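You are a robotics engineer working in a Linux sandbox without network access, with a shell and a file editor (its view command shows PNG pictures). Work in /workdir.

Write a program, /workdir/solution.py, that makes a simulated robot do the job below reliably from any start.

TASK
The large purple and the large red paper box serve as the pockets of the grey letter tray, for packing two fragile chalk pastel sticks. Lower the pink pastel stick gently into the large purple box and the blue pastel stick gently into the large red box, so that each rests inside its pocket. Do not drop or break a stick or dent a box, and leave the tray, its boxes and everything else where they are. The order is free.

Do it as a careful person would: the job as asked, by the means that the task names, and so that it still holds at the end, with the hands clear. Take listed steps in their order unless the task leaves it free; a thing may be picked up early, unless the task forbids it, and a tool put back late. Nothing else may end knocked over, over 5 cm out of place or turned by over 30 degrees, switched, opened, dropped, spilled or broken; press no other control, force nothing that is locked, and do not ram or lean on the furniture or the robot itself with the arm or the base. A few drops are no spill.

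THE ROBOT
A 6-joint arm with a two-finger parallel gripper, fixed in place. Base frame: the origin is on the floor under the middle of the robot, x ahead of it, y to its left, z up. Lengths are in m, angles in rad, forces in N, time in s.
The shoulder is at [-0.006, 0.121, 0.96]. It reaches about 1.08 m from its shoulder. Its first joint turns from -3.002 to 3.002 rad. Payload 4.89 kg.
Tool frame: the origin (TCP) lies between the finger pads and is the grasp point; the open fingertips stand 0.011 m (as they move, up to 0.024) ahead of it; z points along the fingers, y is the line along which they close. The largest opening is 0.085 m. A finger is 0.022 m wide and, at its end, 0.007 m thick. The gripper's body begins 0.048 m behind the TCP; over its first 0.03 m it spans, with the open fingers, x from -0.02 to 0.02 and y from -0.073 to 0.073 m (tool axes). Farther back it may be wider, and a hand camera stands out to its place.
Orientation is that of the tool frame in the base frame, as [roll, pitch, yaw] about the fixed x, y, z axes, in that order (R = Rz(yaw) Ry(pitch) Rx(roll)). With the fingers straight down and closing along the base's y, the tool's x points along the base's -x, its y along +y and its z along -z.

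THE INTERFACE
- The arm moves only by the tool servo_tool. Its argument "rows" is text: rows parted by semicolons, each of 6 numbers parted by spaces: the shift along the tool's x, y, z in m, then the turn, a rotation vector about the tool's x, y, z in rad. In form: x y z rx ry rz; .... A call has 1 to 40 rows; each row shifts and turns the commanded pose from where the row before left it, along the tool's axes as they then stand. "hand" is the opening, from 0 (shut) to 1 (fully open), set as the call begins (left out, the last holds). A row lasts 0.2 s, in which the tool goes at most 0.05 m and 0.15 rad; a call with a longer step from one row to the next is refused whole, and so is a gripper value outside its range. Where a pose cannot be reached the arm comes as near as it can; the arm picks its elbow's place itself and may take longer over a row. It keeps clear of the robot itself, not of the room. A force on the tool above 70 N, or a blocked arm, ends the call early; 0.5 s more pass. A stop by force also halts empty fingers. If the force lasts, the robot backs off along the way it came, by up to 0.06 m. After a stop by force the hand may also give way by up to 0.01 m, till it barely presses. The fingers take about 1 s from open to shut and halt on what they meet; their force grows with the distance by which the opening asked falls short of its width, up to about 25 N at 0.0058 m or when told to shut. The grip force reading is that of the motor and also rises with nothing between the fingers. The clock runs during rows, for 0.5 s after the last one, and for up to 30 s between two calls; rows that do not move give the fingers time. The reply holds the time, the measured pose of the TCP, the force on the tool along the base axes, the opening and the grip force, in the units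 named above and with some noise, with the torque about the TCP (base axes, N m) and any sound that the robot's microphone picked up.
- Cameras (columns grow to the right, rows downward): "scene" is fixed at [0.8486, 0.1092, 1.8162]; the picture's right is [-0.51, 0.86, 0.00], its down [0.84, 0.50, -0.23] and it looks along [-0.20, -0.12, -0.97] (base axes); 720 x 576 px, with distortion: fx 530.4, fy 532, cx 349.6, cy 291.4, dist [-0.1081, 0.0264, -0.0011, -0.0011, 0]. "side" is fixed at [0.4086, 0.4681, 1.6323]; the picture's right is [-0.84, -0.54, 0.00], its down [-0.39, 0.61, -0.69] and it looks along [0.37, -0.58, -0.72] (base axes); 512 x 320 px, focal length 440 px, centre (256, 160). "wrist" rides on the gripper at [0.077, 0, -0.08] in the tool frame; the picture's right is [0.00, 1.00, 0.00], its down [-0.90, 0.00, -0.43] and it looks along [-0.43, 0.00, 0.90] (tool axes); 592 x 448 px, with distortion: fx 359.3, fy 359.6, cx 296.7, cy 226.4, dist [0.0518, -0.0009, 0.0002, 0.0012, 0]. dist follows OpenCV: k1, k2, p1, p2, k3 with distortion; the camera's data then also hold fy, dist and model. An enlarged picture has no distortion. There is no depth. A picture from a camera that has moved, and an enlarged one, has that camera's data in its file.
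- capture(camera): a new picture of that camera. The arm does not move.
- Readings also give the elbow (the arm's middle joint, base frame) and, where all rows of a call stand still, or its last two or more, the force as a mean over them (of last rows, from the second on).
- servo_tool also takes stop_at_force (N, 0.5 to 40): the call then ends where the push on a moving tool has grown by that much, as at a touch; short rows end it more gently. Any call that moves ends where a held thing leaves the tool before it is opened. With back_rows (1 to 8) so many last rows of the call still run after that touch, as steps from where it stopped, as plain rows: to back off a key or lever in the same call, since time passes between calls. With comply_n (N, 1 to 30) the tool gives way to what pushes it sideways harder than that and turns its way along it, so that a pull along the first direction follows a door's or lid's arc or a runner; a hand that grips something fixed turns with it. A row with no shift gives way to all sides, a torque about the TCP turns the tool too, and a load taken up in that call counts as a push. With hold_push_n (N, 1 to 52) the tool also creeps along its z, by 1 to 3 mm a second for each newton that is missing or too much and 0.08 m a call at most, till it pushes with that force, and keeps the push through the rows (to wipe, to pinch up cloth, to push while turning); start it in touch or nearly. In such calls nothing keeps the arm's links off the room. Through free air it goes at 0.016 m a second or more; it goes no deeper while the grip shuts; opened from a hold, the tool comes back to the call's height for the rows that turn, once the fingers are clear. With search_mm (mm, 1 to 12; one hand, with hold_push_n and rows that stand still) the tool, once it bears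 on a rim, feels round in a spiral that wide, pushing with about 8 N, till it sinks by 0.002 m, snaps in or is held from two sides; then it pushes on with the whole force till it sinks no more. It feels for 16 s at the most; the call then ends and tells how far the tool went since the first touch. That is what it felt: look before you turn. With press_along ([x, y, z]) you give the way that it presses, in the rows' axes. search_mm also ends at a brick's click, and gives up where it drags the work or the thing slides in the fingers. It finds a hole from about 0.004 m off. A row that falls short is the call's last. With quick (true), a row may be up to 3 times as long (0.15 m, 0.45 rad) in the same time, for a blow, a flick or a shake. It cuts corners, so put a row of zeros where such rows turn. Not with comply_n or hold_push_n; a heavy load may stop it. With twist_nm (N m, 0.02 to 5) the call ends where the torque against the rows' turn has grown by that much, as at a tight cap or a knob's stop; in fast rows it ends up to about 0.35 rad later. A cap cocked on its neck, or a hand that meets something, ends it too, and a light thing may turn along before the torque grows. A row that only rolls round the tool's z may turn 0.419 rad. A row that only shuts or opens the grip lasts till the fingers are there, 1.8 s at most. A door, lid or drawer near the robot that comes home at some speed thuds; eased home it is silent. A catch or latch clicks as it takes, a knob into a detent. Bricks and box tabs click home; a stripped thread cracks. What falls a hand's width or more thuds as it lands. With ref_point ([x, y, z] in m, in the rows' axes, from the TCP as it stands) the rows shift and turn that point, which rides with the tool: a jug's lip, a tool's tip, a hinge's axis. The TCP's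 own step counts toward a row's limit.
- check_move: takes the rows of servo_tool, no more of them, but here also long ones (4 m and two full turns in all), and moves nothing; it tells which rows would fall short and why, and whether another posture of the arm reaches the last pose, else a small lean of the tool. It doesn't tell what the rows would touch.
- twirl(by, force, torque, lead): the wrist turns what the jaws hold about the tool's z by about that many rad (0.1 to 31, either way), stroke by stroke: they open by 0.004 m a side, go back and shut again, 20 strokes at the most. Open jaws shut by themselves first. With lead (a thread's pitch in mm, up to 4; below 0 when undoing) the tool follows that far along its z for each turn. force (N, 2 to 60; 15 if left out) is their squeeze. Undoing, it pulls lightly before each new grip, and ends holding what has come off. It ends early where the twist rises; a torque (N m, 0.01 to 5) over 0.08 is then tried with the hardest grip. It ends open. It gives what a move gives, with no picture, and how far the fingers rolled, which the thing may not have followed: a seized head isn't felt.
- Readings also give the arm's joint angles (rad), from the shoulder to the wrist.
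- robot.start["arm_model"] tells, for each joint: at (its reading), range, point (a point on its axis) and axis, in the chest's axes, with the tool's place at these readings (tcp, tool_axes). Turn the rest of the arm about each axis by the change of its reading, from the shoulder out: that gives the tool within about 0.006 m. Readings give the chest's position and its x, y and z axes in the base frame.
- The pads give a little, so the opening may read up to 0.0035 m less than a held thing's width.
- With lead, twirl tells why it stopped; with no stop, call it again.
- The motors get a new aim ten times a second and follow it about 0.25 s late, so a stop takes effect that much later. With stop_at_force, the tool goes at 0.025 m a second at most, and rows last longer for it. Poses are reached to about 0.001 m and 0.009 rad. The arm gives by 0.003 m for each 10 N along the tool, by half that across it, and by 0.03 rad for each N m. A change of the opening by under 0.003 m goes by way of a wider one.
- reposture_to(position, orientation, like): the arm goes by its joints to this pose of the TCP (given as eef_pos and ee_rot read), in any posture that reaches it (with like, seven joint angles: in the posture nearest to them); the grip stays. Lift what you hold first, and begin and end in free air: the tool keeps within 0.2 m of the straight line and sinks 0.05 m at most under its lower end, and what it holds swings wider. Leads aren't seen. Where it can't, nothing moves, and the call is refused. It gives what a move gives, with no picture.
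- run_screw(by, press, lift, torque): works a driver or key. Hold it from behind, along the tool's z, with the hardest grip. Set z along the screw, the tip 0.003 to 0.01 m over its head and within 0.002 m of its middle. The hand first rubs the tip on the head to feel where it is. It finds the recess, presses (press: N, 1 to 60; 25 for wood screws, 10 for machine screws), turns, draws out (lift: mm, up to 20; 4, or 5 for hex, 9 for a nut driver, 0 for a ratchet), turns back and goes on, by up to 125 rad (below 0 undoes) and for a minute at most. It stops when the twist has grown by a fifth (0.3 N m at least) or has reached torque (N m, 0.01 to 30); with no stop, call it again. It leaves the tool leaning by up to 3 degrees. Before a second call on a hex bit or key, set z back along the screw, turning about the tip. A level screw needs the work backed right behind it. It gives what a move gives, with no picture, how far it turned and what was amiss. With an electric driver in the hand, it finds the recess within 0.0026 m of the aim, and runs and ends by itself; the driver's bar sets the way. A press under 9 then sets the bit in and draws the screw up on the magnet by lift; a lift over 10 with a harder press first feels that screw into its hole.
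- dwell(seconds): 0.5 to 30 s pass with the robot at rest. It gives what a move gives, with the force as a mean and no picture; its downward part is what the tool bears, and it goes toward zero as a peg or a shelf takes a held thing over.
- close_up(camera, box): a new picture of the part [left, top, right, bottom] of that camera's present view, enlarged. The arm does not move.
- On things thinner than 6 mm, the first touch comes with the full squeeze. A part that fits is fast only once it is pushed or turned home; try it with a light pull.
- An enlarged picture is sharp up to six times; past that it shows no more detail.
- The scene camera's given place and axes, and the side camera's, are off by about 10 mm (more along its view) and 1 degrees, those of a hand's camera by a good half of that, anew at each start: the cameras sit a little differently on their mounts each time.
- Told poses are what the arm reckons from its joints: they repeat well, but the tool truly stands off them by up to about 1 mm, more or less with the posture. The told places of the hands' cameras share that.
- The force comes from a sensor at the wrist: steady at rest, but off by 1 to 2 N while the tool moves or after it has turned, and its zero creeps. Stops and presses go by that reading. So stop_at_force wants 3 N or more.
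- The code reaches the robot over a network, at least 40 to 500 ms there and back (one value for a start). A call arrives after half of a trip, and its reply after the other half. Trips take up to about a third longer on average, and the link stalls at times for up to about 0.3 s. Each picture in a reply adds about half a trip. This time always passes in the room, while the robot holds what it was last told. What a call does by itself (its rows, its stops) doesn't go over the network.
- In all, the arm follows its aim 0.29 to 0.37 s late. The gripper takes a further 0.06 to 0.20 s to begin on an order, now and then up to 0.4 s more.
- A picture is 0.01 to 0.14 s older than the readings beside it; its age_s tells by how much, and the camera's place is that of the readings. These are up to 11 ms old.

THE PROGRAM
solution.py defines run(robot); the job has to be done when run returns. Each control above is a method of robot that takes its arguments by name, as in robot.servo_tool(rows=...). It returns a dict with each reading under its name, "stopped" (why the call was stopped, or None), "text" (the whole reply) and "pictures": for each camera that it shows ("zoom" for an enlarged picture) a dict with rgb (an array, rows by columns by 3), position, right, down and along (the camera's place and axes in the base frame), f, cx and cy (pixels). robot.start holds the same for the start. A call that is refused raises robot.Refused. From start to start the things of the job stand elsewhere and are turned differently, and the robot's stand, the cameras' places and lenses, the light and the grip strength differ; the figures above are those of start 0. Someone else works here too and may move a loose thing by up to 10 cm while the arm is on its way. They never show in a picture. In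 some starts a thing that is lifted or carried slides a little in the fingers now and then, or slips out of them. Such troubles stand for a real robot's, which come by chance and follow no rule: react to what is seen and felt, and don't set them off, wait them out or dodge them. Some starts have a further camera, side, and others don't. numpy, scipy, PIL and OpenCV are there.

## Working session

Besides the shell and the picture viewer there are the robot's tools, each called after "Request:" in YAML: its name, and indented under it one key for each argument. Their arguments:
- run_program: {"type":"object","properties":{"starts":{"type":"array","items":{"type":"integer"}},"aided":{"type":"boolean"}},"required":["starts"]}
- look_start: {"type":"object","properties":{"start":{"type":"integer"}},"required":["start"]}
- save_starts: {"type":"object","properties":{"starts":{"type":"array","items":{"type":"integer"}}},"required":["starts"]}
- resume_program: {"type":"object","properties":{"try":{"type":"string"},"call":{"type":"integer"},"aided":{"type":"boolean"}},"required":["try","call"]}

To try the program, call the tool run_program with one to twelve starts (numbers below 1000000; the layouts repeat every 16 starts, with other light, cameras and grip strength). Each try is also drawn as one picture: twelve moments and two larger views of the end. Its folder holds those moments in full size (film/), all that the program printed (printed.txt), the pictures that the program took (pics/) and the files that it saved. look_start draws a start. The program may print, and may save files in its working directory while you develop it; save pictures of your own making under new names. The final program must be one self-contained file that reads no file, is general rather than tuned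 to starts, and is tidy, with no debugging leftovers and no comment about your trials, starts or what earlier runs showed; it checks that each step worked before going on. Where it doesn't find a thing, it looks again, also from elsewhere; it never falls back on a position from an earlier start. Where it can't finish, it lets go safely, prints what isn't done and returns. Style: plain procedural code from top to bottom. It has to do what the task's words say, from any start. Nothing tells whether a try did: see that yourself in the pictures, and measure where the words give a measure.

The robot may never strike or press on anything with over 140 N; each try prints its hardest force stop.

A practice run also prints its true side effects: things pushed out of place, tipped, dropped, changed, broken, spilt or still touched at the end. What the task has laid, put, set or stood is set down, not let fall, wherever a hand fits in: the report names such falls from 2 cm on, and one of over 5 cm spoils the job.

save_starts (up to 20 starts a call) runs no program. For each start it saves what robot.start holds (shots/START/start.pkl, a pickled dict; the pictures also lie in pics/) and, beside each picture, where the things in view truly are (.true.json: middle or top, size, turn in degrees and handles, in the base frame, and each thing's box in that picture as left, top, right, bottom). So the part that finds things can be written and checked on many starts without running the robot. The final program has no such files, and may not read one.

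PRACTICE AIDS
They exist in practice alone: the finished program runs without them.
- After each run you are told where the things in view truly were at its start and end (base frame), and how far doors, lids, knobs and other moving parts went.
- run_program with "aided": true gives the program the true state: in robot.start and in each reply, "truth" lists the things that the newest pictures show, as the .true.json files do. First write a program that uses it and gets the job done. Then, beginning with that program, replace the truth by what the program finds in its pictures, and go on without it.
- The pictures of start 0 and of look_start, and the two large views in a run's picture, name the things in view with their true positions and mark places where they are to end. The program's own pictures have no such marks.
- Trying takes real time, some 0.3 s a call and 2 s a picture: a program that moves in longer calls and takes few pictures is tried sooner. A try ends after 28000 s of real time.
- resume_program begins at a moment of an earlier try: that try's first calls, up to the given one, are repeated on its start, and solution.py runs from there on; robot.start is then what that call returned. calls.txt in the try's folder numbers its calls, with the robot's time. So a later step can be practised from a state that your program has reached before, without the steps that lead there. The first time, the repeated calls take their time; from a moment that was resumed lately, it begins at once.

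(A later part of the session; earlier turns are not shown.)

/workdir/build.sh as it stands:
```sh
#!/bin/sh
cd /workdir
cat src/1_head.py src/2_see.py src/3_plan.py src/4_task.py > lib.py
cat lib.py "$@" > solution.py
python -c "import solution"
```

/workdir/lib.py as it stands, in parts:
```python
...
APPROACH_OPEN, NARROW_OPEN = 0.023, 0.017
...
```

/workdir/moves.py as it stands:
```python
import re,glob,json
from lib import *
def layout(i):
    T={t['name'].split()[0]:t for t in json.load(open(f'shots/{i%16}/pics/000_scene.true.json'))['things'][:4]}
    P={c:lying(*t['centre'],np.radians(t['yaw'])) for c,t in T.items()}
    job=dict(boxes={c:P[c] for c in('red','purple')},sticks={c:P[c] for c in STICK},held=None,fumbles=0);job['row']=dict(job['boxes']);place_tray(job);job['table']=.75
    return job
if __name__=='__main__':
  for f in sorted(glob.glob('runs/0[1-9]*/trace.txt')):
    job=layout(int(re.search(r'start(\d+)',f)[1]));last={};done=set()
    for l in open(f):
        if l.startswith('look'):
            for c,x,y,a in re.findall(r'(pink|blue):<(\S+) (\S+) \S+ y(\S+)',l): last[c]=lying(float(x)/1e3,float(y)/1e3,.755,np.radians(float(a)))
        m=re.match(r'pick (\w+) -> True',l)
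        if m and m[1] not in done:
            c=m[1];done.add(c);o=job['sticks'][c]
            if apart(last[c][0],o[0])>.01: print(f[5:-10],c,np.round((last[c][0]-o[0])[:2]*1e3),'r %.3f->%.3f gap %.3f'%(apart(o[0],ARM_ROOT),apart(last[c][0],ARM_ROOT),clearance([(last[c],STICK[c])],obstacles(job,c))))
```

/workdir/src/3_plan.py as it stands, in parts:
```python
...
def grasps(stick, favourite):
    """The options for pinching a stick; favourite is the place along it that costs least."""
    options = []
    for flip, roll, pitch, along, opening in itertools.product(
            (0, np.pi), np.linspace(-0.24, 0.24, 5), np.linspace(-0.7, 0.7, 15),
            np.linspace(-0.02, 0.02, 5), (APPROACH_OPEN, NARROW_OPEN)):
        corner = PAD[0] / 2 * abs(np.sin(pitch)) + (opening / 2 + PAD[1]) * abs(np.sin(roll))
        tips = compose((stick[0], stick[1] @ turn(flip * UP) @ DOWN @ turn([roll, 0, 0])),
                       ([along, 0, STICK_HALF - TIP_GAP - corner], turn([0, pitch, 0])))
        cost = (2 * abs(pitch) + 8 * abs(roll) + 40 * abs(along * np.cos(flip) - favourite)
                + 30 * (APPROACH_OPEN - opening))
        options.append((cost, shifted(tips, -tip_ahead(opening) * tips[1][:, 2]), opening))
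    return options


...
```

```bash
cd /workdir && cat src/4_task.py
```

```text
# ---------------------------------------------------------------- looking

def take_picture(job, camera):
    return job["robot"].capture(camera=camera)["pictures"][camera]


def middle_of(boxes):
    return (boxes["red"][0] + boxes["purple"][0]) / 2


def search_boxes(job):
    """The rough poses of the two boxes, from any camera, or None."""
    for lookout in [job["aim"]] + lookouts():
        travel(job, lookout, hand=1.0)
        for camera in job["fixed"] + ["wrist"]:
            boxes, _ = find_pockets(take_picture(job, camera))
            if boxes:
                return boxes
    return None


def survey_view(job):
    picture = take_picture(job, "wrist")
    boxes, grey = find_pockets(picture)
    if boxes:
        job["grey"] = grey
    view = dict(make_view(picture, job["grey"]), tool=measured(job), boxes=boxes)
    view["hidden"] = grown(silhouette(view, finger_blocks(view["tool"], FULL_OPEN)), 35)
    return view


def place_tray(job):
    """Place table and tray by the boxes, which stand in a row about the tray's middle.

    If one box has been shifted since the row was first seen, the other one counts.
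    """
    shifts = [job["boxes"][colour][0] - pose[0] for colour, pose in job["row"].items()]
    if apart(*shifts) > 0.02:
        shifts = [min(shifts, key=lambda shift: np.hypot(*shift[:2]))] * 2
    row = {colour: shifted(job["row"][colour], shift) for colour, shift in zip(job["row"], shifts)}
    job["row"], job["table"] = row, middle_of(job["boxes"])[2] - BOX[2] / 2 - TRAY_FLOOR
    job["tray"] = lying(*middle_of(row)[:2], job["table"] + TRAY[2] / 2,
                        bearing(row["purple"][0] - row["red"][0]))


def survey(job):
    """Find the boxes and calibrate the wrist camera on them. True if that worked."""
    rise(job)
    rough = search_boxes(job)
    if rough is None:
        return False
    job.setdefault("row", rough)
    views = [dict(survey_view(job), boxes=None)]  # from afar it only serves to show the pads
    for distance, twist in ((0.22, 0), (0.15, 0.9), (0.15, -0.9), (0.2, -0.3), (0.16, 1.0),
                            (0.2, -1.0), (0.27, 0.3), (0.22, 1.3), (0.22, -1.3)):
        travel(job, viewpoint(middle_of(rough), distance, twist))
        views.append(survey_view(job))
        rough = views[-1]["boxes"] or rough
        mount, boxes = calibrate(views)
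        if boxes:
            job["mount"], job["boxes"] = mount, boxes
            place_tray(job)
            return True
    return False


def glance(job, picture):
    """The sticks that a fixed camera's picture shows, roughly placed with the help of the boxes."""
    boxes, grey = find_pockets(picture)
    if not boxes:
        return {}
    view = make_view(picture, grey)
    view["pose"] = shifted(view["pose"], middle_of(job["boxes"]) - middle_of(boxes))
    return sticks_in(job, view)


def sticks_in(job, view):
    found = {colour: find_stick(view, colour, lambda point: floor_at(job, point))
             for colour in STICK}
    return {colour: pose for colour, pose in found.items() if pose}


def wrist_view(job):
    view = dict(make_view(take_picture(job, "wrist"), job["grey"]), tool=measured(job))
    view["pose"] = compose(view["tool"], job["mount"])
    fingers = finger_blocks(view["tool"], job["now"]["grip_width"])
    view["hidden"] = grown(silhouette(view, fingers), 4)
    return view


def note_box(job, view, colour):
    """Measure a box anew if the hand is over it. True if it was seen."""
    if apart(view["tool"][0], job["boxes"][colour][0]) > 0.08:
        return False
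    box = find_box(view, colour, job["boxes"][colour])
    if box is None or apart(box[0], job["boxes"][colour][0]) > 0.12:
        return False
    job["boxes"][colour] = box
    return True


def look(job):
    """Note what the wrist camera shows, and return the sticks among it."""
    view = wrist_view(job)
    for colour in POCKET.values():
        note_box(job, view, colour)
    seen = sticks_in(job, view)
    job["sticks"].update(seen)
    return seen


def inspect(job, colour, stick):
    """Look for a stick from above where it is thought to lie. True if it was seen."""
    place = np.append(stick[0][:2], job["table"])
    for distance, twist in ((0.17, 0), (0.26, 1.2), (0.26, -1.2)):
        travel(job, viewpoint(place, distance, twist), hand=APPROACH_OPEN / FULL_OPEN)
        if colour in look(job):
            return True
    return False


def locate(job, colour):
    """Find a stick: first where it was last seen, then with every camera from elsewhere."""
    if colour in job["sticks"] and inspect(job, colour, job["sticks"][colour]):
        return True
    for lookout in lookouts():
        travel(job, lookout)
        for camera in job["fixed"] + ["wrist"]:
            seen = look(job) if camera == "wrist" else glance(job, take_picture(job, camera))
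            if colour in seen and inspect(job, colour, seen[colour]):
                return True
    return False


def check_hold(job, colour):
    """Measure how the stick sits in the fingers. Returns the view, or None if it doesn't."""
    if not any(grip_signs(job)):
        return None
    view = wrist_view(job)
    held = find_held_stick(view, colour, job["held"])
    if held is None:
        return None
    job["held"] = held
    view["hidden"] |= grown(silhouette(view, [(compose(view["tool"], held), STICK[colour])]), 4)
    return view


def in_pocket(job, colour):
    box, points = job["boxes"][POCKET[colour]], corners((job["sticks"][colour], STICK[colour]))
    return (all(within(box, BOX + 0.01, point) for point in points)
            and points[:, 2].max() < box[0][2] + BOX[2] / 2)


# ---------------------------------------------------------------- the job

def approach(job, colour, grasp, opening):
    """Bring the open fingers just over a stick. Returns the refined grasp, or None if it moved."""
    if not travel(job, shifted(grasp, HOVER * UP), hand=opening / FULL_OPEN):
        return None
    for height in (0.045, 0.018):
        if not move(job, shifted(grasp, height * UP), SLOW / 2):
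            return None
        before, now = job["sticks"][colour], look(job).get(colour)
        if now is None:
            return None
        turned = np.arctan(np.tan(bearing(now[1][:, 0]) - bearing(before[1][:, 0])))
        if np.linalg.norm(now[0] - before[0]) > 0.008 or abs(turned) > 0.15:
            return None
        grasp = compose((now[0], turn(turned * UP)), shifted(grasp, -before[0]))
        if clearance(hand_blocks(grasp, opening), obstacles(job, colour)) < 0.0005:
            return None
    return grasp if move(job, shifted(grasp, 0.013 * UP), SLOW / 2) else None


def pinch(job, grasp):
    """Creep down round the stick and close lightly. True if the fingers feel it."""
    if not move(job, grasp, CREEP / 2, stop_at_force=BUMP):
        on_floor = job["aim"][0][2] - grasp[0][2] < TIP_GAP
        move(job, shifted(job["aim"], TIP_GAP * UP), CREEP)
        if not on_floor:
            return False
    for opening in (GRIP_OPEN, GRIP_OPEN - 0.0006):
        set_hand(job, opening)
        if all(grip_signs(job)):
            return True
    set_hand(job, NARROW_OPEN)
    return False


def pick(job, colour):
    """Take a stick and lift it a little. After a fumble it is taken elsewhere along its length."""
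    for _ in range(3):  # plan again if the stick is seen to lie elsewhere
        planned_for, choice = job["sticks"][colour], choose_grasp(job, colour)
        grasp = approach(job, colour, *choice) if choice else None
        if grasp or apart(job["sticks"][colour][0], planned_for[0]) < 0.003:
            break
    if grasp is None:
        return False
    if not pinch(job, grasp):
        job["fumbles"] += 1
        return False
    job["held"], job["fumbles"] = as_held(measured(job), job["sticks"][colour]), 0
    return move(job, shifted(job["aim"], LIFT * UP), SLOW / 3)


def lower(job, colour):
    """Lower the held stick straight down, at last in tiny steps. True once it is felt to rest."""
    drop = max(ground_gap(job, colour) - 0.004, 0)
    if not move(job, shifted(job["aim"], -drop * UP), CREEP, stop_at_force=BUMP):
        return False
    free = []
    for _ in range(18):
        free.append(job["now"]["mean force"][2])
        if not follow(job, [shifted(job["aim"], -0.0007 * UP)]):
            return False
        if job["now"]["mean force"][2] - np.median(free) > TOUCH:
            return True
    return False


def lay_in_pocket(job, colour):
    """Carry the held stick over its box, measure both once more, and lower it in."""
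    for _ in range(6):
        view = check_hold(job, colour)
        if view is None:
            return False
        seen = note_box(job, view, POCKET[colour])
        poses = route(job, colour, pocket_layings(job, colour))
        if poses is None:
            return False
        arrived = seen and apart(poses[-1][0], job["aim"][0]) < 0.01
        if follow(job, poses) and arrived and lower(job, colour):
            return True
    return False


def lay_aside(job, colour):
    """Lay the held stick on the table before the tray, where it is easily taken anew."""
    options = []
    for place in (before_tray(job, 0.09), before_tray(job, 0.15)):
        options += layings(job, place, bearing(place - ARM_ROOT))
    poses = route(job, colour, options)
    if poses:
        follow(job, poses)
    if any(grip_signs(job)):
        lower(job, colour)


def let_go(job, colour, resting):
    """Free the hand of a stick; one that doesn't rest yet is laid aside first."""
    if job["held"]:
        if not resting and any(grip_signs(job)):
            lay_aside(job, colour)
        job["sticks"][colour], job["held"] = compose(job["aim"], job["held"]), None
        set_hand(job, NARROW_OPEN)


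def pack(job, colour, attempts):
    """Get a stick into its pocket. True once it is seen to lie there."""
    while locate(job, colour):
        if in_pocket(job, colour) or attempts == 0:
            return in_pocket(job, colour)
        attempts, resting = attempts - 1, False
        try:
            taken = pick(job, colour)
            resting = taken and lay_in_pocket(job, colour)
        finally:
            let_go(job, colour, resting)
        if taken and not resting:
            survey(job)  # the box may no longer be where it was
    return False


def run(robot):
    job = {"robot": robot, "now": robot.start, "grey": (0.0, 0.0), "table": -np.inf,
           "fixed": [camera for camera in ("scene", "side") if camera in robot.start["pictures"]],
           "sticks": {}, "held": None, "fumbles": 0}
    home = job["aim"] = measured(job)
    packed = []
    for _ in range(ROUNDS):
        try:
            if not survey(job):
                print("The two large boxes could not be found and measured.")
                continue
            job["sticks"] = job["sticks"] or glance(job, robot.start["pictures"]["scene"])
            packed = [colour for colour in POCKET if pack(job, colour, ATTEMPTS)]
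            packed = [colour for colour in packed if pack(job, colour, 0)]  # does it still hold?
        except robot.Refused as refusal:
            print("The robot refused a call:", refusal)
            job["aim"] = measured(job)
        if len(packed) == len(POCKET):
            break
    travel(job, home)
    for colour, pocket in POCKET.items():
        if colour in packed:
            print(f"Done: the {colour} stick lies in the {pocket} box.")
        else:
            print(f"Not done: the {colour} stick was not seen to lie in the {pocket} box.")
```

```bash
cd /workdir && cat src/9_dev.py src/9_lean.py src/9_drop.py; ls runs | tail -20; echo; cat runs/016_start62/trace.txt | head -120
```

```text
# ---- dev trace
import time as _time, pickle as _pickle, traceback as _tb
_T = []; _L = []; _J = {}
def _f(v):
    if isinstance(v, dict) and 'robot' in v: return ''
    if isinstance(v, dict) and 'rgb' in v: return 'view'
    if isinstance(v, dict): return '{' + ' '.join(k + ':' + _f(x) for k, x in v.items()) + '}'
    if isinstance(v, tuple) and len(v) == 2 and getattr(v[1], 'shape', 0) == (3, 3):
        return '<%.1f %.1f %.1f y%.1f t%.1f r%.1f>' % (*(np.array(v[0]) * 1e3), np.degrees(bearing(v[1][:, 0])), np.degrees(np.arcsin(np.clip(v[1][2, 0],-1,1))), np.degrees(np.arcsin(np.clip(v[1][2, 1],-1,1))))
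    if isinstance(v, list): return '[%d: %s]' % (len(v), _f(v[0]) + '..' + _f(v[-1]) if v else '')
    if isinstance(v, tuple): return '(' + ' '.join(_f(x) for x in v) + ')'
    return str(v)
def _wrap(name):
    fn = globals()[name]
    def g(*a, **k):
        if isinstance(a[0], dict) and 'robot' in a[0]: _J['job'] = a[0]
        t = _time.process_time(); r = fn(*a, **k)
        _T.append('%s %s -> %s (%.1fs)' % (name, ' '.join(x for x in a if isinstance(x, str)), _f(r), _time.process_time() - t))
        return r
    globals()[name] = g
for _n in 'search_boxes calibrate glance look inspect locate find_held_stick find_box choose_grasp route approach pinch pick lower lay_in_pocket lay_aside in_pocket pack'.split(): _wrap(_n)
class _R:
    def __init__(s, r): s.r = r; s.start = r.start; s.Refused = r.Refused; s.n = 0
    def capture(s, **k):
        r = s.r.capture(**k); s.n += 1; j = _J.get('job', {})
        _L.append((s.n, k['camera'], r['pictures'][k['camera']], _pickle.loads(_pickle.dumps({a: b for a, b in j.items() if a != 'robot'}))))
        _T.append('  #%d cap %s %s' % (s.n, k['camera'], ' '.join('%s %s y%s t%s' % (t['name'][:4], t['centre'], t['yaw'], t['tilt']) for t in r.get('truth', []) if 'pastel' in t['name']))); return r
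    def servo_tool(s, **k):
        r = s.r.servo_tool(**k); s.n += 1
        _T.append('  #%d t%.1f n%d %s p%s F%s w%.4f f%.1f %s %s' % (s.n, r['clock'], k['rows'].count(';') + 1, {a: round(b, 3) for a, b in k.items() if a != 'rows'} or '', r['eef_pos'], r.get('mean force'), r['grip_width'], r['finger_force'], 'STOP ' + r['stopped'] if r['stopped'] else '', ' '.join('SOUND ' + l for l in r['text'].split('\n') if 'sound' in l.lower() or 'heard' in l.lower())))
        return r
    def __getattr__(s, n): return getattr(s.r, n)
_run = run
def run(robot):
    try: _run(_R(robot))
    except Exception: _T.append(_tb.format_exc()); print(_T[-1])
    finally:
        open('trace.txt', 'w').write('\n'.join(_T) + '\n'); _pickle.dump(_L, open('log.pkl', 'wb'))

import os as _os
_rng = np.random.default_rng(int.from_bytes(_os.urandom(4), 'little'))
_grasps = grasps; _pick = pick; _want = {}; _cur = {}
for _c in POCKET: _want[_c] = (_rng.choice([0.4, 0.5, 0.6, 0.7]), _rng.choice([0, 0.12, 0.24]))
def pick(job, colour):
    _cur['c'] = colour; r = _pick(job, colour)
    if r and colour in _want: _T.append('INJECT pitch %.2f roll %.2f' % (np.arcsin(job['aim'][1][2, 0]), np.arcsin(job['aim'][1][2, 1]))); del _want[colour]
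    return r
def grasps(stick, fav):
    o = _grasps(stick, fav)
    if _cur['c'] not in _want: return o
    p, r = _want[_cur['c']]
    return [(c + 40 * abs(abs(np.arcsin(t[1][2, 0])) - p) + 60 * abs(abs(t[1][2, 1]) - r), t, w) for c, t, w in o]

import os as _os
_rng = np.random.default_rng(int.from_bytes(_os.urandom(4), 'little'))
_left = {'blue': 1, 'pink': 1}; _cur = {}
_follow = follow; _route = route
def route(job, colour, options):
    r = _route(job, colour, options); _cur['poses'] = r; _cur['c'] = colour; return r
def follow(job, poses, **o):
    if poses is _cur.get('poses') and len(poses) > 8 and _left[_cur['c']] > 0:
        _left[_cur['c']] -= 1
        d = np.array([apart(p[0], poses[-1][0]) for p in poses])
        want = _rng.uniform(0.015, 0.29 if _cur['c'] == 'blue' else 0.15)
        k = int(np.argmax(d < want)); k = max(k, 1)
        f = np.clip((d[k - 1] - want) / (d[k - 1] - d[k] + 1e-9), 0, 1)
        _follow(job, poses[:k] + [shifted(poses[k - 1], f * (poses[k][0] - poses[k - 1][0]))])
        _follow(job, [job['aim']], hand=0.2); _follow(job, [job['aim']], hand=GRIP_OPEN / FULL_OPEN)
        _T.append('INJECT %s %.3f' % (_cur['c'], want))
        return False
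    return _follow(job, poses, **o)
014_start28
014_start31
015_start32
015_start33
015_start34
015_start37
015_start39
015_start43
015_start44
015_start47
015_start49
015_start55
016_start58
016_start59
016_start62
016_start63
016_start65
016_start66
016_start73
016_start75

  #1 t1.6 n4 {'hand': 1.0} p[0.5256, 0.1944, 1.0296] F[-0.29, -0.13, -0.12] w0.0853 f0.1  
  #2 cap scene pink [0.675, 0.585, 0.755] y163.0 t0 blue [0.761, 0.488, 0.755] y42.0 t0
search_boxes  -> {red:<364.1 598.5 758.5 y134.2 t0.0 r0.0> purple:<463.1 496.6 760.8 y135.0 t0.0 r0.0>} (0.1s)
  #3 cap wrist pink [0.675, 0.585, 0.755] y163.0 t0 blue [0.761, 0.488, 0.755] y42.0 t0
  #4 t6.3 n15  p[0.3917, 0.5136, 0.979] F[-1.47, 1.32, 2.63] w0.0853 f0.1  
  #5 cap wrist pink [0.675, 0.585, 0.755] y163.0 t0 blue [0.761, 0.488, 0.755] y42.0 t0
calibrate  -> (None None) (0.0s)
  #6 t10.3 n14  p[0.4145, 0.5437, 0.9255] F[-2.8, 2.41, 4.05] w0.0853 f0.1  
  #7 cap wrist pink [0.675, 0.585, 0.755] y163.0 t0 blue [0.761, 0.488, 0.755] y42.0 t0
calibrate  -> (None None) (0.0s)
  #8 t16.4 n24  p[0.4105, 0.5494, 0.9242] F[-0.48, 0.53, 0.56] w0.0853 f0.2  
  #9 cap wrist pink [0.675, 0.585, 0.755] y163.0 t0 blue [0.761, 0.488, 0.755] y42.0 t0
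calibrate  -> (<68.7 -0.8 -76.7 y90.5 t0.1 r-25.5> {red:<367.4 608.5 772.1 y44.9 t0.0 r0.0> purple:<466.5 509.1 772.1 y45.2 t0.0 r0.0>}) (0.2s)
glance  -> {blue:<764.4 484.0 755.5 y40.7 t-0.0 r0.0> pink:<677.6 583.8 755.5 y163.2 t0.0 r0.0>} (0.2s)
  #10 t21.5 n17 {'hand': 0.271} p[0.7491, 0.4739, 0.9206] F[-0.88, 1.24, 1.58] w0.0227 f0.1  
  #11 cap wrist pink [0.675, 0.585, 0.755] y163.0 t0 blue [0.761, 0.488, 0.755] y42.0 t0
look  -> {blue:<760.8 488.3 755.5 y41.6 t-0.0 r0.0> pink:<674.8 585.4 755.5 y163.1 t-0.0 r0.0>} (0.3s)
inspect blue -> True (0.3s)
locate blue -> True (0.3s)
in_pocket blue -> False (0.0s)
choose_grasp blue -> (<758.2 476.9 783.3 y-144.1 t-22.2 r13.8> 0.023) (0.6s)
  #12 t25.6 n10 {'hand': 0.271} p[0.7583, 0.4766, 0.8837] F[-1.46, 1.86, 1.97] w0.0227 f0.1  
  #13 t28.6 n11  p[0.7586, 0.4767, 0.8282] F[-1.16, 1.89, 2.22] w0.0227 f0.0  
  #14 cap wrist pink [0.675, 0.585, 0.755] y163.0 t0 blue [0.761, 0.488, 0.755] y42.0 t0
look  -> {blue:<760.7 487.6 755.5 y42.6 t-0.0 r0.0> pink:<674.1 585.0 755.5 y162.7 t0.0 r0.0>} (0.2s)
  #15 t31.4 n7  p[0.7582, 0.4765, 0.801] F[-0.88, 1.8, 2.08] w0.0227 f0.0  
  #16 cap wrist pink [0.675, 0.585, 0.755] y163.0 t0 blue [0.761, 0.488, 0.755] y42.0 t0
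look  -> {blue:<760.2 487.4 755.5 y42.5 t-0.0 r0.0>} (0.1s)
  #17 t33.5 n4  p[0.7577, 0.4759, 0.7961] F[-1.17, 1.69, 1.92] w0.0227 f0.1  
approach blue -> <757.8 476.0 783.3 y-143.2 t-22.2 r13.8> (0.3s)
  #18 t38.8 n22 {'stop_at_force': 3.5} p[0.7578, 0.4756, 0.7838] F[-0.62, 0.27, 0.21] w0.0227 f0.1  
  #19 t41.1 n4 {'hand': 0.092} p[0.7578, 0.4755, 0.7842] F[-0.09, 0.39, 1.12] w0.0079 f0.2  
  #20 t42.8 n4 {'hand': 0.085} p[0.7578, 0.4755, 0.7842] F[0.22, 0.27, 1.82] w0.0079 f1.0  
  #21 t44.7 n4 {'hand': 0.2} p[0.7578, 0.4756, 0.7833] F[-0.02, 0.44, 0.84] w0.0173 f0.1  
pinch  -> False (0.0s)
pick blue -> False (0.9s)
  #22 t48.8 n16  p[0.7573, 0.4761, 0.8706] F[-0.18, 0.05, -0.06] w0.0173 f0.1  
  #23 t51.7 n10 {'hand': 0.271} p[0.7458, 0.4777, 0.9201] F[-0.19, -0.9, 0.42] w0.0230 f0.0  
  #24 cap wrist pink [0.675, 0.585, 0.755] y163.0 t0 blue [0.761, 0.488, 0.755] y42.0 t0
look  -> {blue:<761.1 488.0 755.5 y41.1 t-0.0 r0.0> pink:<674.9 585.3 755.5 y163.1 t-0.0 r0.0>} (0.2s)
inspect blue -> True (0.2s)
locate blue -> True (0.2s)
in_pocket blue -> False (0.0s)
choose_grasp blue -> (<750.9 470.1 783.3 y-144.7 t-22.2 r13.8> 0.023) (0.5s)
  #25 t55.6 n10 {'hand': 0.271} p[0.7507, 0.4699, 0.8836] F[-0.02, 0.49, 0.22] w0.0230 f0.0  
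  #26 t58.7 n11  p[0.7506, 0.4699, 0.8283] F[-0.67, -0.05, 0.73] w0.0230 f0.0  
  #27 cap wrist pink [0.675, 0.585, 0.755] y163.0 t0 blue [0.761, 0.488, 0.755] y42.0 t0
look  -> {blue:<760.5 487.5 755.5 y42.4 t-0.0 r0.0> pink:<674.0 585.1 755.5 y162.6 t0.0 r0.0>} (0.3s)
  #28 t61.6 n7  p[0.751, 0.47, 0.801] F[-0.26, 0.42, -0.1] w0.0230 f0.1  
  #29 cap wrist pink [0.675, 0.585, 0.755] y163.0 t0 blue [0.761, 0.488, 0.755] y42.0 t0
look  -> {blue:<760.6 487.4 755.5 y42.2 t-0.0 r0.0>} (0.1s)
  #30 t63.7 n4  p[0.751, 0.4698, 0.796] F[-0.03, -0.07, 0.22] w0.0230 f0.0  
approach blue -> <750.7 469.3 783.3 y-143.6 t-22.2 r13.8> (0.4s)
  #31 t69.0 n22 {'stop_at_force': 3.5} p[0.7505, 0.4695, 0.7835] F[-0.21, 0.62, 0.07] w0.0230 f0.1  
  #32 t71.3 n4 {'hand': 0.092} p[0.7508, 0.4694, 0.7852] F[-0.42, 0.05, 1.73] w0.0079 f0.3  
  #33 t73.0 n4 {'hand': 0.085} p[0.7508, 0.4694, 0.7852] F[-0.34, -0.26, 2.45] w0.0079 f0.2  
  #34 t74.9 n4 {'hand': 0.2} p[0.7506, 0.4692, 0.7835] F[0.07, 0.06, 0.62] w0.0173 f0.1  
pinch  -> False (0.0s)
pick blue -> False (0.9s)
  #35 t79.0 n16  p[0.7504, 0.4692, 0.8697] F[-0.49, 0.15, -0.25] w0.0173 f0.0  
  #36 t81.8 n10 {'hand': 0.271} p[0.7456, 0.4768, 0.9205] F[-0.27, -0.74, -0.31] w0.0230 f0.1  
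  #37 cap wrist pink [0.675, 0.585, 0.755] y163.0 t0 blue [0.761, 0.488, 0.755] y40.0 t0
look  -> {blue:<761.0 488.1 755.5 y39.9 t-0.0 r0.0> pink:<674.9 585.6 755.5 y163.0 t-0.0 r0.0>} (0.2s)
inspect blue -> True (0.2s)
locate blue -> True (0.2s)
in_pocket blue -> False (0.0s)
choose_grasp blue -> (<765.8 483.2 783.3 y-145.9 t-22.2 r13.8> 0.023) (0.6s)
  #38 t85.8 n10 {'hand': 0.271} p[0.7658, 0.4834, 0.8833] F[-0.01, 0.35, 0.29] w0.0230 f0.1  
  #39 t88.9 n11  p[0.7659, 0.4833, 0.828] F[0.04, 0.38, 0.2] w0.0230 f0.1  
  #40 cap wrist pink [0.675, 0.585, 0.755] y163.0 t0 blue [0.761, 0.488, 0.755] y40.0 t0
look  -> {blue:<760.8 487.4 755.5 y40.8 t-0.0 r0.0> pink:<674.4 585.3 755.5 y162.0 t0.0 r0.0>} (0.3s)
  #41 t91.8 n7  p[0.7647, 0.4831, 0.801] F[0.16, 0.57, 0.05] w0.0230 f0.1  
  #42 cap wrist pink [0.675, 0.585, 0.755] y163.0 t0 blue [0.761, 0.488, 0.755] y40.0 t0
look  -> {blue:<760.5 487.6 755.5 y40.8 t-0.0 r0.0>} (0.2s)
  #43 t93.9 n4  p[0.7649, 0.483, 0.7964] F[-0.01, 0.8, -0.01] w0.0230 f0.1  
approach blue -> <765.3 482.9 783.3 y-144.9 t-22.2 r13.8> (0.4s)
  #44 t99.2 n22 {'stop_at_force': 3.5} p[0.7659, 0.4824, 0.7836] F[0.23, -0.65, -0.21] w0.0230 f0.0  
  #45 t101.5 n4 {'hand': 0.092} p[0.7663, 0.4824, 0.7849] F[-0.11, -0.63, 1.67] w0.0079 f0.1  
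  #46 t103.2 n4 {'hand': 0.085} p[0.7663, 0.4824, 0.7849] F[-0.06, -0.54, 2.79] w0.0079 f0.2  
  #47 t105.3 n4 {'hand': 0.2} p[0.7662, 0.4824, 0.7835] F[-0.04, 0.11, 1.22] w0.0173 f0.3  
pinch  -> False (0.0s)
pick blue -> False (1.0s)
  #48 t109.4 n16  p[0.7652, 0.4826, 0.8698] F[0.09, -0.48, 0.06] w0.0173 f0.1  
  #49 t112.3 n10 {'hand': 0.271} p[0.7452, 0.478, 0.9205] F[0.2, -1.19, -0.3] w0.0230 f0.1  
  #50 cap wrist pink [0.675, 0.585, 0.755] y163.0 t0 blue [0.762, 0.487, 0.755] y40.0 t0
look  -> {blue:<761.6 487.2 755.5 y39.8 t-0.0 r0.0> pink:<674.4 585.5 755.5 y163.1 t-0.0 r0.0>} (0.3s)
inspect blue -> True (0.3s)
locate blue -> True (0.3s)
in_pocket blue -> False (0.0s)
choose_grasp blue -> (<743.3 463.1 783.3 y-145.9 t-22.2 r13.8> 0.023) (0.6s)
  #51 t116.4 n10 {'hand': 0.271} p[0.7437, 0.4633, 0.8827] F[-0.1, -0.11, -0.06] w0.0230 f0.0  
  #52 t119.5 n11  p[0.7432, 0.4628, 0.8276] F[0.09, -0.2, 0.13] w0.0230 f0.1  
  #53 cap wrist pink [0.675, 0.585, 0.755] y163.0 t0 blue [0.762, 0.487, 0.755] y40.0 t0
look  -> {blue:<761.7 486.5 755.5 y40.9 t-0.0 r0.0> pink:<674.1 585.0 755.5 y162.5 t0.0 r0.0>} (0.2s)
  #54 t122.3 n7  p[0.7438, 0.4621, 0.8011] F[0.07, -0.07, 0.55] w0.0230 f0.1  
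  #55 cap wrist pink [0.675, 0.585, 0.755] y163.0 t0 blue [0.762, 0.487, 0.755] y40.0 t0
look  -> {blue:<761.5 486.1 755.5 y40.7 t-0.0 r0.0>} (0.1s)
  #56 t124.4 n4  p[0.7436, 0.4621, 0.7962] F[0.07, -0.13, 0.14] w0.0230 f0.1  
approach blue -> <743.6 461.7 783.3 y-145.1 t-22.2 r13.8> (0.3s)
  #57 t129.7 n22 {'stop_at_force': 3.5} p[0.7432, 0.4614, 0.784] F[0.26, -0.48, -1.03] w0.0230 f0.1  
  #58 t131.6 n4 {'hand': 0.092} p[0.7433, 0.4614, 0.7832] F[0.28, -0.65, -0.9] w0.0079 f0.0  
  #59 t133.2 n4 {'hand': 0.085} p[0.7433, 0.4614, 0.7832] F[0.38, -0.71, -0.65] w0.0079 f0.2  
  #60 t135.2 n4 {'hand': 0.2} p[0.7433, 0.4614, 0.7832] F[0.23, -0.99, -0.54] w0.0173 f0.1  
pinch  -> False (0.0s)
pick blue -> False (0.9s)
  #61 t139.3 n16  p[0.7432, 0.4613, 0.8704] F[-0.09, -0.84, -0.62] w0.0173 f0.0  
  #62 t142.2 n10 {'hand': 0.271} p[0.747, 0.4755, 0.9203] F[0.01, -1.73, -0.37] w0.0230 f0.0  
  #63 cap wrist pink [0.675, 0.585, 0.755] y163.0 t0 blue [0.762, 0.487, 0.755] y40.0 t0
look  -> {blue:<761.8 487.0 755.5 y39.7 t-0.0 r0.0> pink:<674.6 585.3 755.5 y163.0 t-0.0 r0.0>} (0.2s)
inspect blue -> True (0.2s)
locate blue -> True (0.2s)
in_pocket blue -> False (0.0s)
choose_grasp blue -> (<774.2 488.5 783.3 y-146.0 t-22.2 r13.8> 0.023) (0.5s)
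  #64 t146.0 n10 {'hand': 0.271} p[0.7743, 0.4889, 0.8833] F[0.23, -0.49, 0.12] w0.0230 f0.1  
  #65 t149.1 n11  p[0.7743, 0.4888, 0.8277] F[-0.24, -0.6, -0.16] w0.0230 f0.1  
  #66 cap wrist pink [0.675, 0.585, 0.755] y163.0 t0 blue [0.762, 0.487, 0.755] y40.0 t0
look  -> {blue:<761.7 486.5 755.5 y40.8 t-0.0 r0.0>} (0.1s)
  #67 t151.8 n7  p[0.7742, 0.4888, 0.8016] F[-0.05, -0.64, -0.26] w0.0230 f0.1  
  #68 cap wrist pink [0.675, 0.585, 0.755] y163.0 t0 blue [0.762, 0.487, 0.755] y40.0 t0
look  -> {blue:<761.5 486.2 755.5 y40.8 t-0.0 r0.0>} (0.1s)
```

```bash
cd /workdir && cat runs/016_start58/trace.txt | head -120; cat t_mc.py
```

```text
  #1 t1.7 n4 {'hand': 1.0} p[0.3643, -0.323, 1.0952] F[-0.12, -0.19, -0.36] w0.0853 f0.1  
  #2 cap scene pink [0.98, -0.218, 0.755] y40.0 t0 blue [0.817, -0.186, 0.755] y-94.0 t0
search_boxes  -> {red:<868.9 171.0 758.9 y89.3 t0.0 r0.0> purple:<868.8 29.9 756.6 y1.1 t0.0 r0.0>} (0.1s)
  #3 cap wrist pink [0.98, -0.218, 0.755] y40.0 t0 blue [0.817, -0.186, 0.755] y-94.0 t0
  #4 t8.8 n26  p[0.8287, 0.0955, 0.9775] F[0.03, -0.94, 0.32] w0.0853 f0.0  
  #5 cap wrist pink [0.98, -0.218, 0.755] y40.0 t0 blue [0.817, -0.186, 0.755] y-94.0 t0
calibrate  -> (None None) (0.0s)
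  #6 t13.0 n14  p[0.8845, 0.0957, 0.922] F[-2.82, -1.71, 0.72] w0.0853 f0.0  
  #7 cap wrist pink [0.98, -0.218, 0.755] y40.0 t0 blue [0.817, -0.186, 0.755] y-94.0 t0
calibrate  -> (None None) (0.0s)
  #8 t19.3 n24  p[0.8796, 0.1092, 0.9205] F[1.27, 0.64, -1.01] w0.0853 f0.1  
  #9 cap wrist pink [0.98, -0.218, 0.755] y40.0 t0 blue [0.817, -0.186, 0.755] y-94.0 t0
calibrate  -> (<78.3 -3.7 -81.2 y90.0 t-0.0 r-25.6> {red:<890.2 170.4 772.0 y0.0 t0.0 r0.0> purple:<890.3 29.9 772.0 y0.0 t0.0 r0.0>}) (0.3s)
glance  -> {blue:<815.4 -188.5 755.4 y87.0 t-0.0 r0.0> pink:<979.9 -221.1 755.4 y40.7 t-0.0 r0.0>} (0.2s)
  #10 t24.8 n18 {'hand': 0.271} p[0.7979, -0.184, 0.9204] F[0.54, -0.2, -1.09] w0.0229 f0.0  
  #11 cap wrist pink [0.98, -0.218, 0.755] y40.0 t0 blue [0.817, -0.186, 0.755] y-94.0 t0
look  -> {blue:<816.6 -185.9 755.4 y86.5 t0.0 r0.0> pink:<980.6 -217.6 755.4 y40.3 t-0.0 r0.0>} (0.2s)
inspect blue -> True (0.2s)
locate blue -> True (0.2s)
in_pocket blue -> False (0.0s)
choose_grasp blue -> (<812.7 -201.4 780.7 y92.3 t39.8 r6.9> 0.023) (1.3s)
  #12 t32.3 n23 {'hand': 0.271} p[0.8128, -0.2015, 0.8805] F[2.71, 2.11, -2.05] w0.0229 f0.0  
  #13 t35.5 n11  p[0.8128, -0.2014, 0.8259] F[2.61, 1.56, -1.8] w0.0229 f0.1  
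  #14 cap wrist pink [0.98, -0.218, 0.755] y40.0 t0 blue [0.817, -0.186, 0.755] y-94.0 t0
look  -> {blue:<816.5 -185.5 755.4 y86.3 t-0.0 r0.0>} (0.2s)
  #15 t38.5 n7  p[0.8126, -0.2004, 0.7982] F[3.37, 1.81, -1.99] w0.0229 f0.1  
  #16 cap wrist pink [0.98, -0.218, 0.755] y40.0 t0 blue [0.817, -0.186, 0.755] y-94.0 t0
look  -> {blue:<816.3 -185.8 755.4 y86.5 t-0.0 r0.0>} (0.2s)
  #17 t40.8 n4  p[0.8128, -0.2011, 0.7935] F[3.09, 2.02, -2.04] w0.0229 f0.0  
approach blue -> <812.3 -201.2 780.7 y92.2 t39.8 r6.9> (0.4s)
  #18 t46.2 n22 {'stop_at_force': 3.5} p[0.8123, -0.2012, 0.7812] F[0.24, 0.41, 0.54] w0.0229 f0.0  
  #19 t48.4 n4 {'hand': 0.092} p[0.8126, -0.202, 0.7813] F[0.38, 0.23, 0.44] w0.0105 f6.0  
pinch  -> True (0.0s)
  #20 t51.3 n10  p[0.8126, -0.202, 0.8108] F[0.63, -0.02, -0.7] w0.0105 f6.1  
pick blue -> True (1.8s)
INJECT pitch 0.69 roll 0.12
  #21 cap wrist pink [0.98, -0.218, 0.755] y40.0 t0 blue [0.816, -0.186, 0.785] y-94.0 t1
find_held_stick blue -> <-3.7 -0.3 29.2 y0.0 t21.0 r0.0> (0.1s)
route blue -> [36: <812.5 -201.8 814.9 y92.2 t39.8 r6.9>..<890.5 163.4 835.2 y90.0 t21.0 r-0.0>] (0.1s)
  #22 t60.8 n39  p[0.8905, 0.1631, 0.835] F[0.33, -0.59, 0.43] w0.0105 f6.2  
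  #23 cap wrist pink [0.98, -0.218, 0.755] y40.0 t0 blue [0.89, 0.17, 0.805] y-91.0 t20
find_held_stick blue -> <-3.9 -0.3 29.6 y0.0 t20.7 r0.0> (0.2s)
find_box red -> <890.5 170.6 772.0 y90.2 t0.0 r0.0> (0.0s)
route blue -> [2: <890.5 163.2 835.7 y90.0 t21.0 r-0.0>..<890.9 163.8 835.7 y90.2 t20.7 r-0.0>] (0.1s)
  #24 t63.5 n5  p[0.8905, 0.1632, 0.8363] F[0.4, -0.54, 0.28] w0.0105 f6.4  
  #25 t71.3 n34 {'stop_at_force': 3.5} p[0.8904, 0.1634, 0.7933] F[0.06, 0.58, 1.04] w0.0099 f6.1  
  #26 t73.0 n4  p[0.8914, 0.1635, 0.7923] F[-0.41, 0.1, 0.81] w0.0099 f5.6  
  #27 t74.8 n4  p[0.8911, 0.1645, 0.7917] F[-0.47, 0.02, 1.17] w0.0099 f5.9  
  #28 t76.6 n4  p[0.8912, 0.1644, 0.7909] F[-1.07, 0.1, 1.37] w0.0099 f5.7  
  #29 t78.3 n4  p[0.8912, 0.1644, 0.7909] F[-1.08, 0.17, 1.3] w0.0099 f6.3  
  #30 t80.1 n4  p[0.8912, 0.1643, 0.7899] F[-1.04, 0.12, 1.72] w0.0099 f6.1  
  #31 t81.8 n4  p[0.8913, 0.1642, 0.7894] F[-1.21, 0.08, 1.97] w0.0099 f5.9  
  #32 t83.6 n4  p[0.8911, 0.1643, 0.7885] F[-1.17, -0.37, 1.47] w0.0099 f6.0  
  #33 t85.4 n4  p[0.8912, 0.1642, 0.7877] F[-0.92, -0.35, 1.23] w0.0099 f5.7  
  #34 t87.1 n4  p[0.8911, 0.1641, 0.7872] F[-0.46, 0.22, 1.75] w0.0099 f5.9  
  #35 t88.9 n4  p[0.8911, 0.1641, 0.7872] F[-0.56, 0.88, 2.9] w0.0099 f5.6  
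lower blue -> True (0.0s)
lay_in_pocket blue -> True (0.7s)
  #36 t90.8 n4 {'hand': 0.2} p[0.891, 0.1639, 0.7855] F[-0.15, 0.52, 0.77] w0.0167 f0.1  
  #37 t95.0 n16  p[0.8906, 0.1647, 0.87] F[-0.7, 0.29, 0.15] w0.0167 f0.1  
  #38 t101.2 n26 {'hand': 0.271} p[0.8735, 0.1677, 0.9201] F[-4.18, -2.3, 1.38] w0.0229 f0.1  
  #39 cap wrist pink [0.98, -0.218, 0.755] y40.0 t0 blue [0.891, 0.173, 0.76] y-90.0 t0
find_box red -> <892.0 175.2 772.0 y-179.9 t0.0 r0.0> (0.0s)
look  -> {} (0.2s)
  #40 t106.3 n18 {'hand': 0.271} p[0.8813, 0.113, 1.0101] F[-6.1, -3.91, 2.81] w0.0229 f0.0  
  #41 cap wrist pink [0.98, -0.218, 0.755] y40.0 t0 blue [0.891, 0.173, 0.76] y-90.0 t0
find_box red -> <891.8 175.9 772.0 y90.0 t0.0 r0.0> (0.0s)
look  -> {blue:<890.9 177.3 760.4 y89.9 t-0.0 r0.0>} (0.1s)
inspect blue -> True (0.3s)
locate blue -> True (0.3s)
in_pocket blue -> True (0.0s)
in_pocket blue -> True (0.0s)
pack blue -> True (2.9s)
  #42 t112.2 n22 {'hand': 0.271} p[0.9495, -0.2102, 0.9182] F[-3.02, -1.87, 1.67] w0.0229 f0.1  
  #43 cap wrist pink [0.98, -0.218, 0.755] y40.0 t0 blue [0.891, 0.173, 0.76] y-90.0 t0
look  -> {pink:<980.2 -217.5 755.4 y40.1 t-0.0 r0.0>} (0.1s)
inspect pink -> True (0.1s)
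locate pink -> True (0.1s)
in_pocket pink -> False (0.0s)
choose_grasp pink -> (<972.5 -232.6 782.2 y-151.2 t-38.7 r13.8> 0.023) (0.6s)
  #44 t118.8 n23 {'hand': 0.271} p[0.9715, -0.2328, 0.8825] F[-4.82, -2.32, 2.74] w0.0229 f0.1  
  #45 t122.0 n11  p[0.9726, -0.2323, 0.8272] F[-4.47, -2.8, 3.23] w0.0229 f0.1  
  #46 cap wrist pink [0.98, -0.218, 0.755] y40.0 t0 blue [0.891, 0.173, 0.76] y-90.0 t0
look  -> {pink:<979.8 -218.1 755.4 y40.9 t-0.0 r0.0>} (0.1s)
  #47 t124.9 n7  p[0.972, -0.2337, 0.8004] F[-4.45, -2.45, 2.87] w0.0229 f0.1  
  #48 cap wrist pink [0.98, -0.218, 0.755] y40.0 t0 blue [0.891, 0.173, 0.76] y-90.0 t0
look  -> {pink:<979.5 -218.6 755.4 y41.1 t-0.0 r0.0>} (0.1s)
  #49 t127.2 n4  p[0.9718, -0.2337, 0.7951] F[-4.15, -2.31, 3.17] w0.0229 f0.1  
approach pink -> <972.0 -233.9 782.2 y-150.3 t-38.7 r13.8> (0.3s)
  #50 t132.6 n22 {'stop_at_force': 3.5} p[0.9721, -0.2337, 0.7825] F[-0.97, -0.42, -0.52] w0.0229 f0.0  
  #51 t134.7 n4 {'hand': 0.092} p[0.9721, -0.2337, 0.7825] F[-0.56, -0.43, -0.48] w0.0099 f5.3  
pinch  -> True (0.0s)
  #52 t137.7 n10  p[0.9721, -0.2336, 0.812] F[-1.15, 0.15, -0.24] w0.0099 f5.7  
pick pink -> True (0.9s)
INJECT pitch -0.68 roll 0.24
  #53 cap wrist pink [0.98, -0.218, 0.785] y41.0 t0 blue [0.891, 0.173, 0.76] y-90.0 t0
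find_held_stick pink -> None (0.1s)
lay_in_pocket pink -> False (0.1s)
route pink -> [10: <972.1 -233.7 813.6 y-150.3 t-38.7 r13.8>..<877.5 -171.0 829.5 y-146.1 t-40.0 r0.0>] (0.2s)
  #54 t141.9 n13  p[0.8775, -0.171, 0.8292] F[0.03, -0.74, -0.04] w0.0099 f5.0  
  #55 t149.7 n34 {'stop_at_force': 3.5} p[0.8777, -0.1713, 0.7872] F[-1.14, 0.19, 0.06] w0.0099 f5.2  
  #56 t151.5 n4  p[0.8777, -0.1713, 0.7872] F[-0.92, 0.03, -0.28] w0.0099 f6.0  
  #57 t153.2 n4  p[0.8776, -0.1711, 0.786] F[-0.95, 0.42, -0.03] w0.0099 f5.5  
  #58 t155.0 n4  p[0.8777, -0.1711, 0.7853] F[-1.08, 0.29, 0.06] w0.0099 f5.0  
  #59 t156.7 n4  p[0.8777, -0.1711, 0.7854] F[-1.06, 0.14, 0.1] w0.0099 f5.6  
  #60 t158.5 n4  p[0.8766, -0.1714, 0.7842] F[-0.93, 1.08, 0.53] w0.0099 f5.8  
  #61 t160.3 n4  p[0.8765, -0.1715, 0.7841] F[-0.7, 0.8, 2.83] w0.0099 f5.3  
lower pink -> True (0.0s)
lay_aside pink -> None (0.2s)
  #62 t162.2 n4 {'hand': 0.2} p[0.8765, -0.1714, 0.783] F[-0.46, 0.79, 1.01] w0.0170 f0.0  
  #63 t166.4 n16  p[0.8769, -0.1712, 0.8702] F[-1.01, 0.63, 0.29] w0.0170 f0.2  
  #64 t169.0 n4 {'hand': 1.0} p[0.8769, -0.1712, 0.8702] F[-0.91, 0.66, 0.1] w0.0853 f0.2  
  #65 cap scene pink [0.891, -0.164, 0.755] y34.0 t0 blue [0.891, 0.173, 0.76] y-90.0 t0
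search_boxes  -> {red:<870.8 176.0 759.5 y89.9 t0.0 r0.0> purple:<868.7 29.7 757.1 y0.9 t0.0 r0.0>} (0.1s)
  #66 cap wrist pink [0.891, -0.164, 0.755] y34.0 t0 blue [0.891, 0.173, 0.76] y-90.0 t0
  #67 t175.3 n22  p[0.8296, 0.0977, 0.9784] F[-0.01, 0.91, -1.33] w0.0853 f0.0  
  #68 cap wrist pink [0.891, -0.164, 0.755] y34.0 t0 blue [0.891, 0.173, 0.76] y-90.0 t0
calibrate  -> (None None) (0.0s)
  #69 t179.6 n14  p[0.8858, 0.0985, 0.9215] F[-2.26, -0.85, -0.35] w0.0853 f0.0  
  #70 cap wrist pink [0.891, -0.164, 0.755] y34.0 t0 blue [0.891, 0.173, 0.76] y-90.0 t0
from moves import *
from multiprocessing import Pool
import time
def one(k):
    rng=np.random.default_rng(k);job=layout(k%16);c=['pink','blue'][k//16%2];o=job['sticks'][c]
    while 1:
        a=rng.uniform(0,6.283);s=shifted(o,rng.uniform(.05,.1)*np.array([np.cos(a),np.sin(a),0]))
        loc=compose(invert(job['tray']),s)[0];g=clearance([(s,STICK[c])],obstacles(job,c))
        if g>.01 and not within(job['tray'],TRAY,s[0]) and loc[1]>-.12: break
    job['sticks'][c]=s;job['aim']=viewpoint(s[0],.17,0);r=apart(s[0],ARM_ROOT)
    tag='L%d %s r%.3f gap%.3f rel%.0f'%(k%16,c,r,g,np.degrees(np.arctan(np.tan(bearing(s[1][:,0])-bearing(s[0]-ARM_ROOT)))))
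    if job['aim'] is None: return 'noview',tag
    t=time.time();ch=choose_grasp(job,c);t=time.time()-t
    if not ch: return 'nograsp',tag
    job['held']=as_held(ch[0],s);job['aim']=shifted(ch[0],LIFT*UP)
    tag+=' p%.2f r%.2f %.1fs'%(ch[0][1][2,0],ch[0][1][2,1],t)
    p=route(job,c,pocket_layings(job,c))
    if p: return ('ok' if max(compose(q,job['held'])[0][2] for q in p)<.812 else 'high')+('roll' if abs(ch[0][1][2,1])>.01 else ''),tag
    p=route(job,c,sum([layings(job,q,bearing(q-ARM_ROOT)) for q in(before_tray(job,.09),before_tray(job,.15))],[]))
    return 'aside' if p else 'stuck',tag
R=Pool(2).map(one,range(320))
import collections;print(collections.Counter(a for a,b in R))
for a,b in sorted(R):
    if a not in('ok','okroll'): print(a,b)
```

```bash
cd /workdir && python - <<'E'
p='src/3_plan.py';s=open(p).read()
old='''            (0, np.pi), np.linspace(-0.24, 0.24, 5), np.linspace(-0.7, 0.7, 15),
            np.linspace(-0.02, 0.02, 5), (APPROACH_OPEN, NARROW_OPEN)):
'''
new='''            (0, np.pi), np.linspace(-0.24, 0.24, 5), np.linspace(-0.6, 0.6, 13),
            np.linspace(-0.02, 0.02, 5), (APPROACH_OPEN, NARROW_OPEN)):
        if abs(roll) > 0.2 and abs(pitch) > 0.25:  # the upper pad would barely touch the stick
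            continue
'''
assert old in s
open(p,'w').write(s.replace(old,new))
E
./build.sh && time python t_mc.py
```

```text
Counter({'ok': 302, 'high': 10, 'okroll': 4, 'highroll': 2, 'nograsp': 1, 'aside': 1})
aside L15 blue r1.011 gap0.141 rel-40 p-0.56 r0.00 0.3s
high L11 pink r0.903 gap0.029 rel33 p-0.39 r0.00 0.5s
high L11 pink r0.988 gap0.052 rel30 p-0.39 r0.00 0.4s
high L11 pink r1.006 gap0.070 rel30 p-0.48 r0.00 0.2s
high L11 pink r1.024 gap0.088 rel30 p-0.56 r0.00 0.9s
high L14 pink r0.830 gap0.034 rel-67 p0.30 r0.00 0.7s
high L14 pink r0.844 gap0.047 rel-67 p0.20 r0.00 0.6s
high L14 pink r0.894 gap0.065 rel-59 p0.00 r0.00 0.5s
high L3 pink r0.865 gap0.083 rel55 p0.00 r0.00 0.5s
high L8 pink r0.850 gap0.052 rel-53 p0.00 r0.00 0.7s
high L8 pink r0.880 gap0.084 rel-55 p0.00 r0.00 0.5s
highroll L11 pink r0.967 gap0.031 rel30 p-0.39 r0.12 0.3s
highroll L14 pink r0.826 gap0.029 rel-67 p0.29 r-0.12 0.6s
nograsp L3 blue r0.711 gap0.010 rel19
real	1m40.299s
user	3m17.228s
sys	0m0.112s
```

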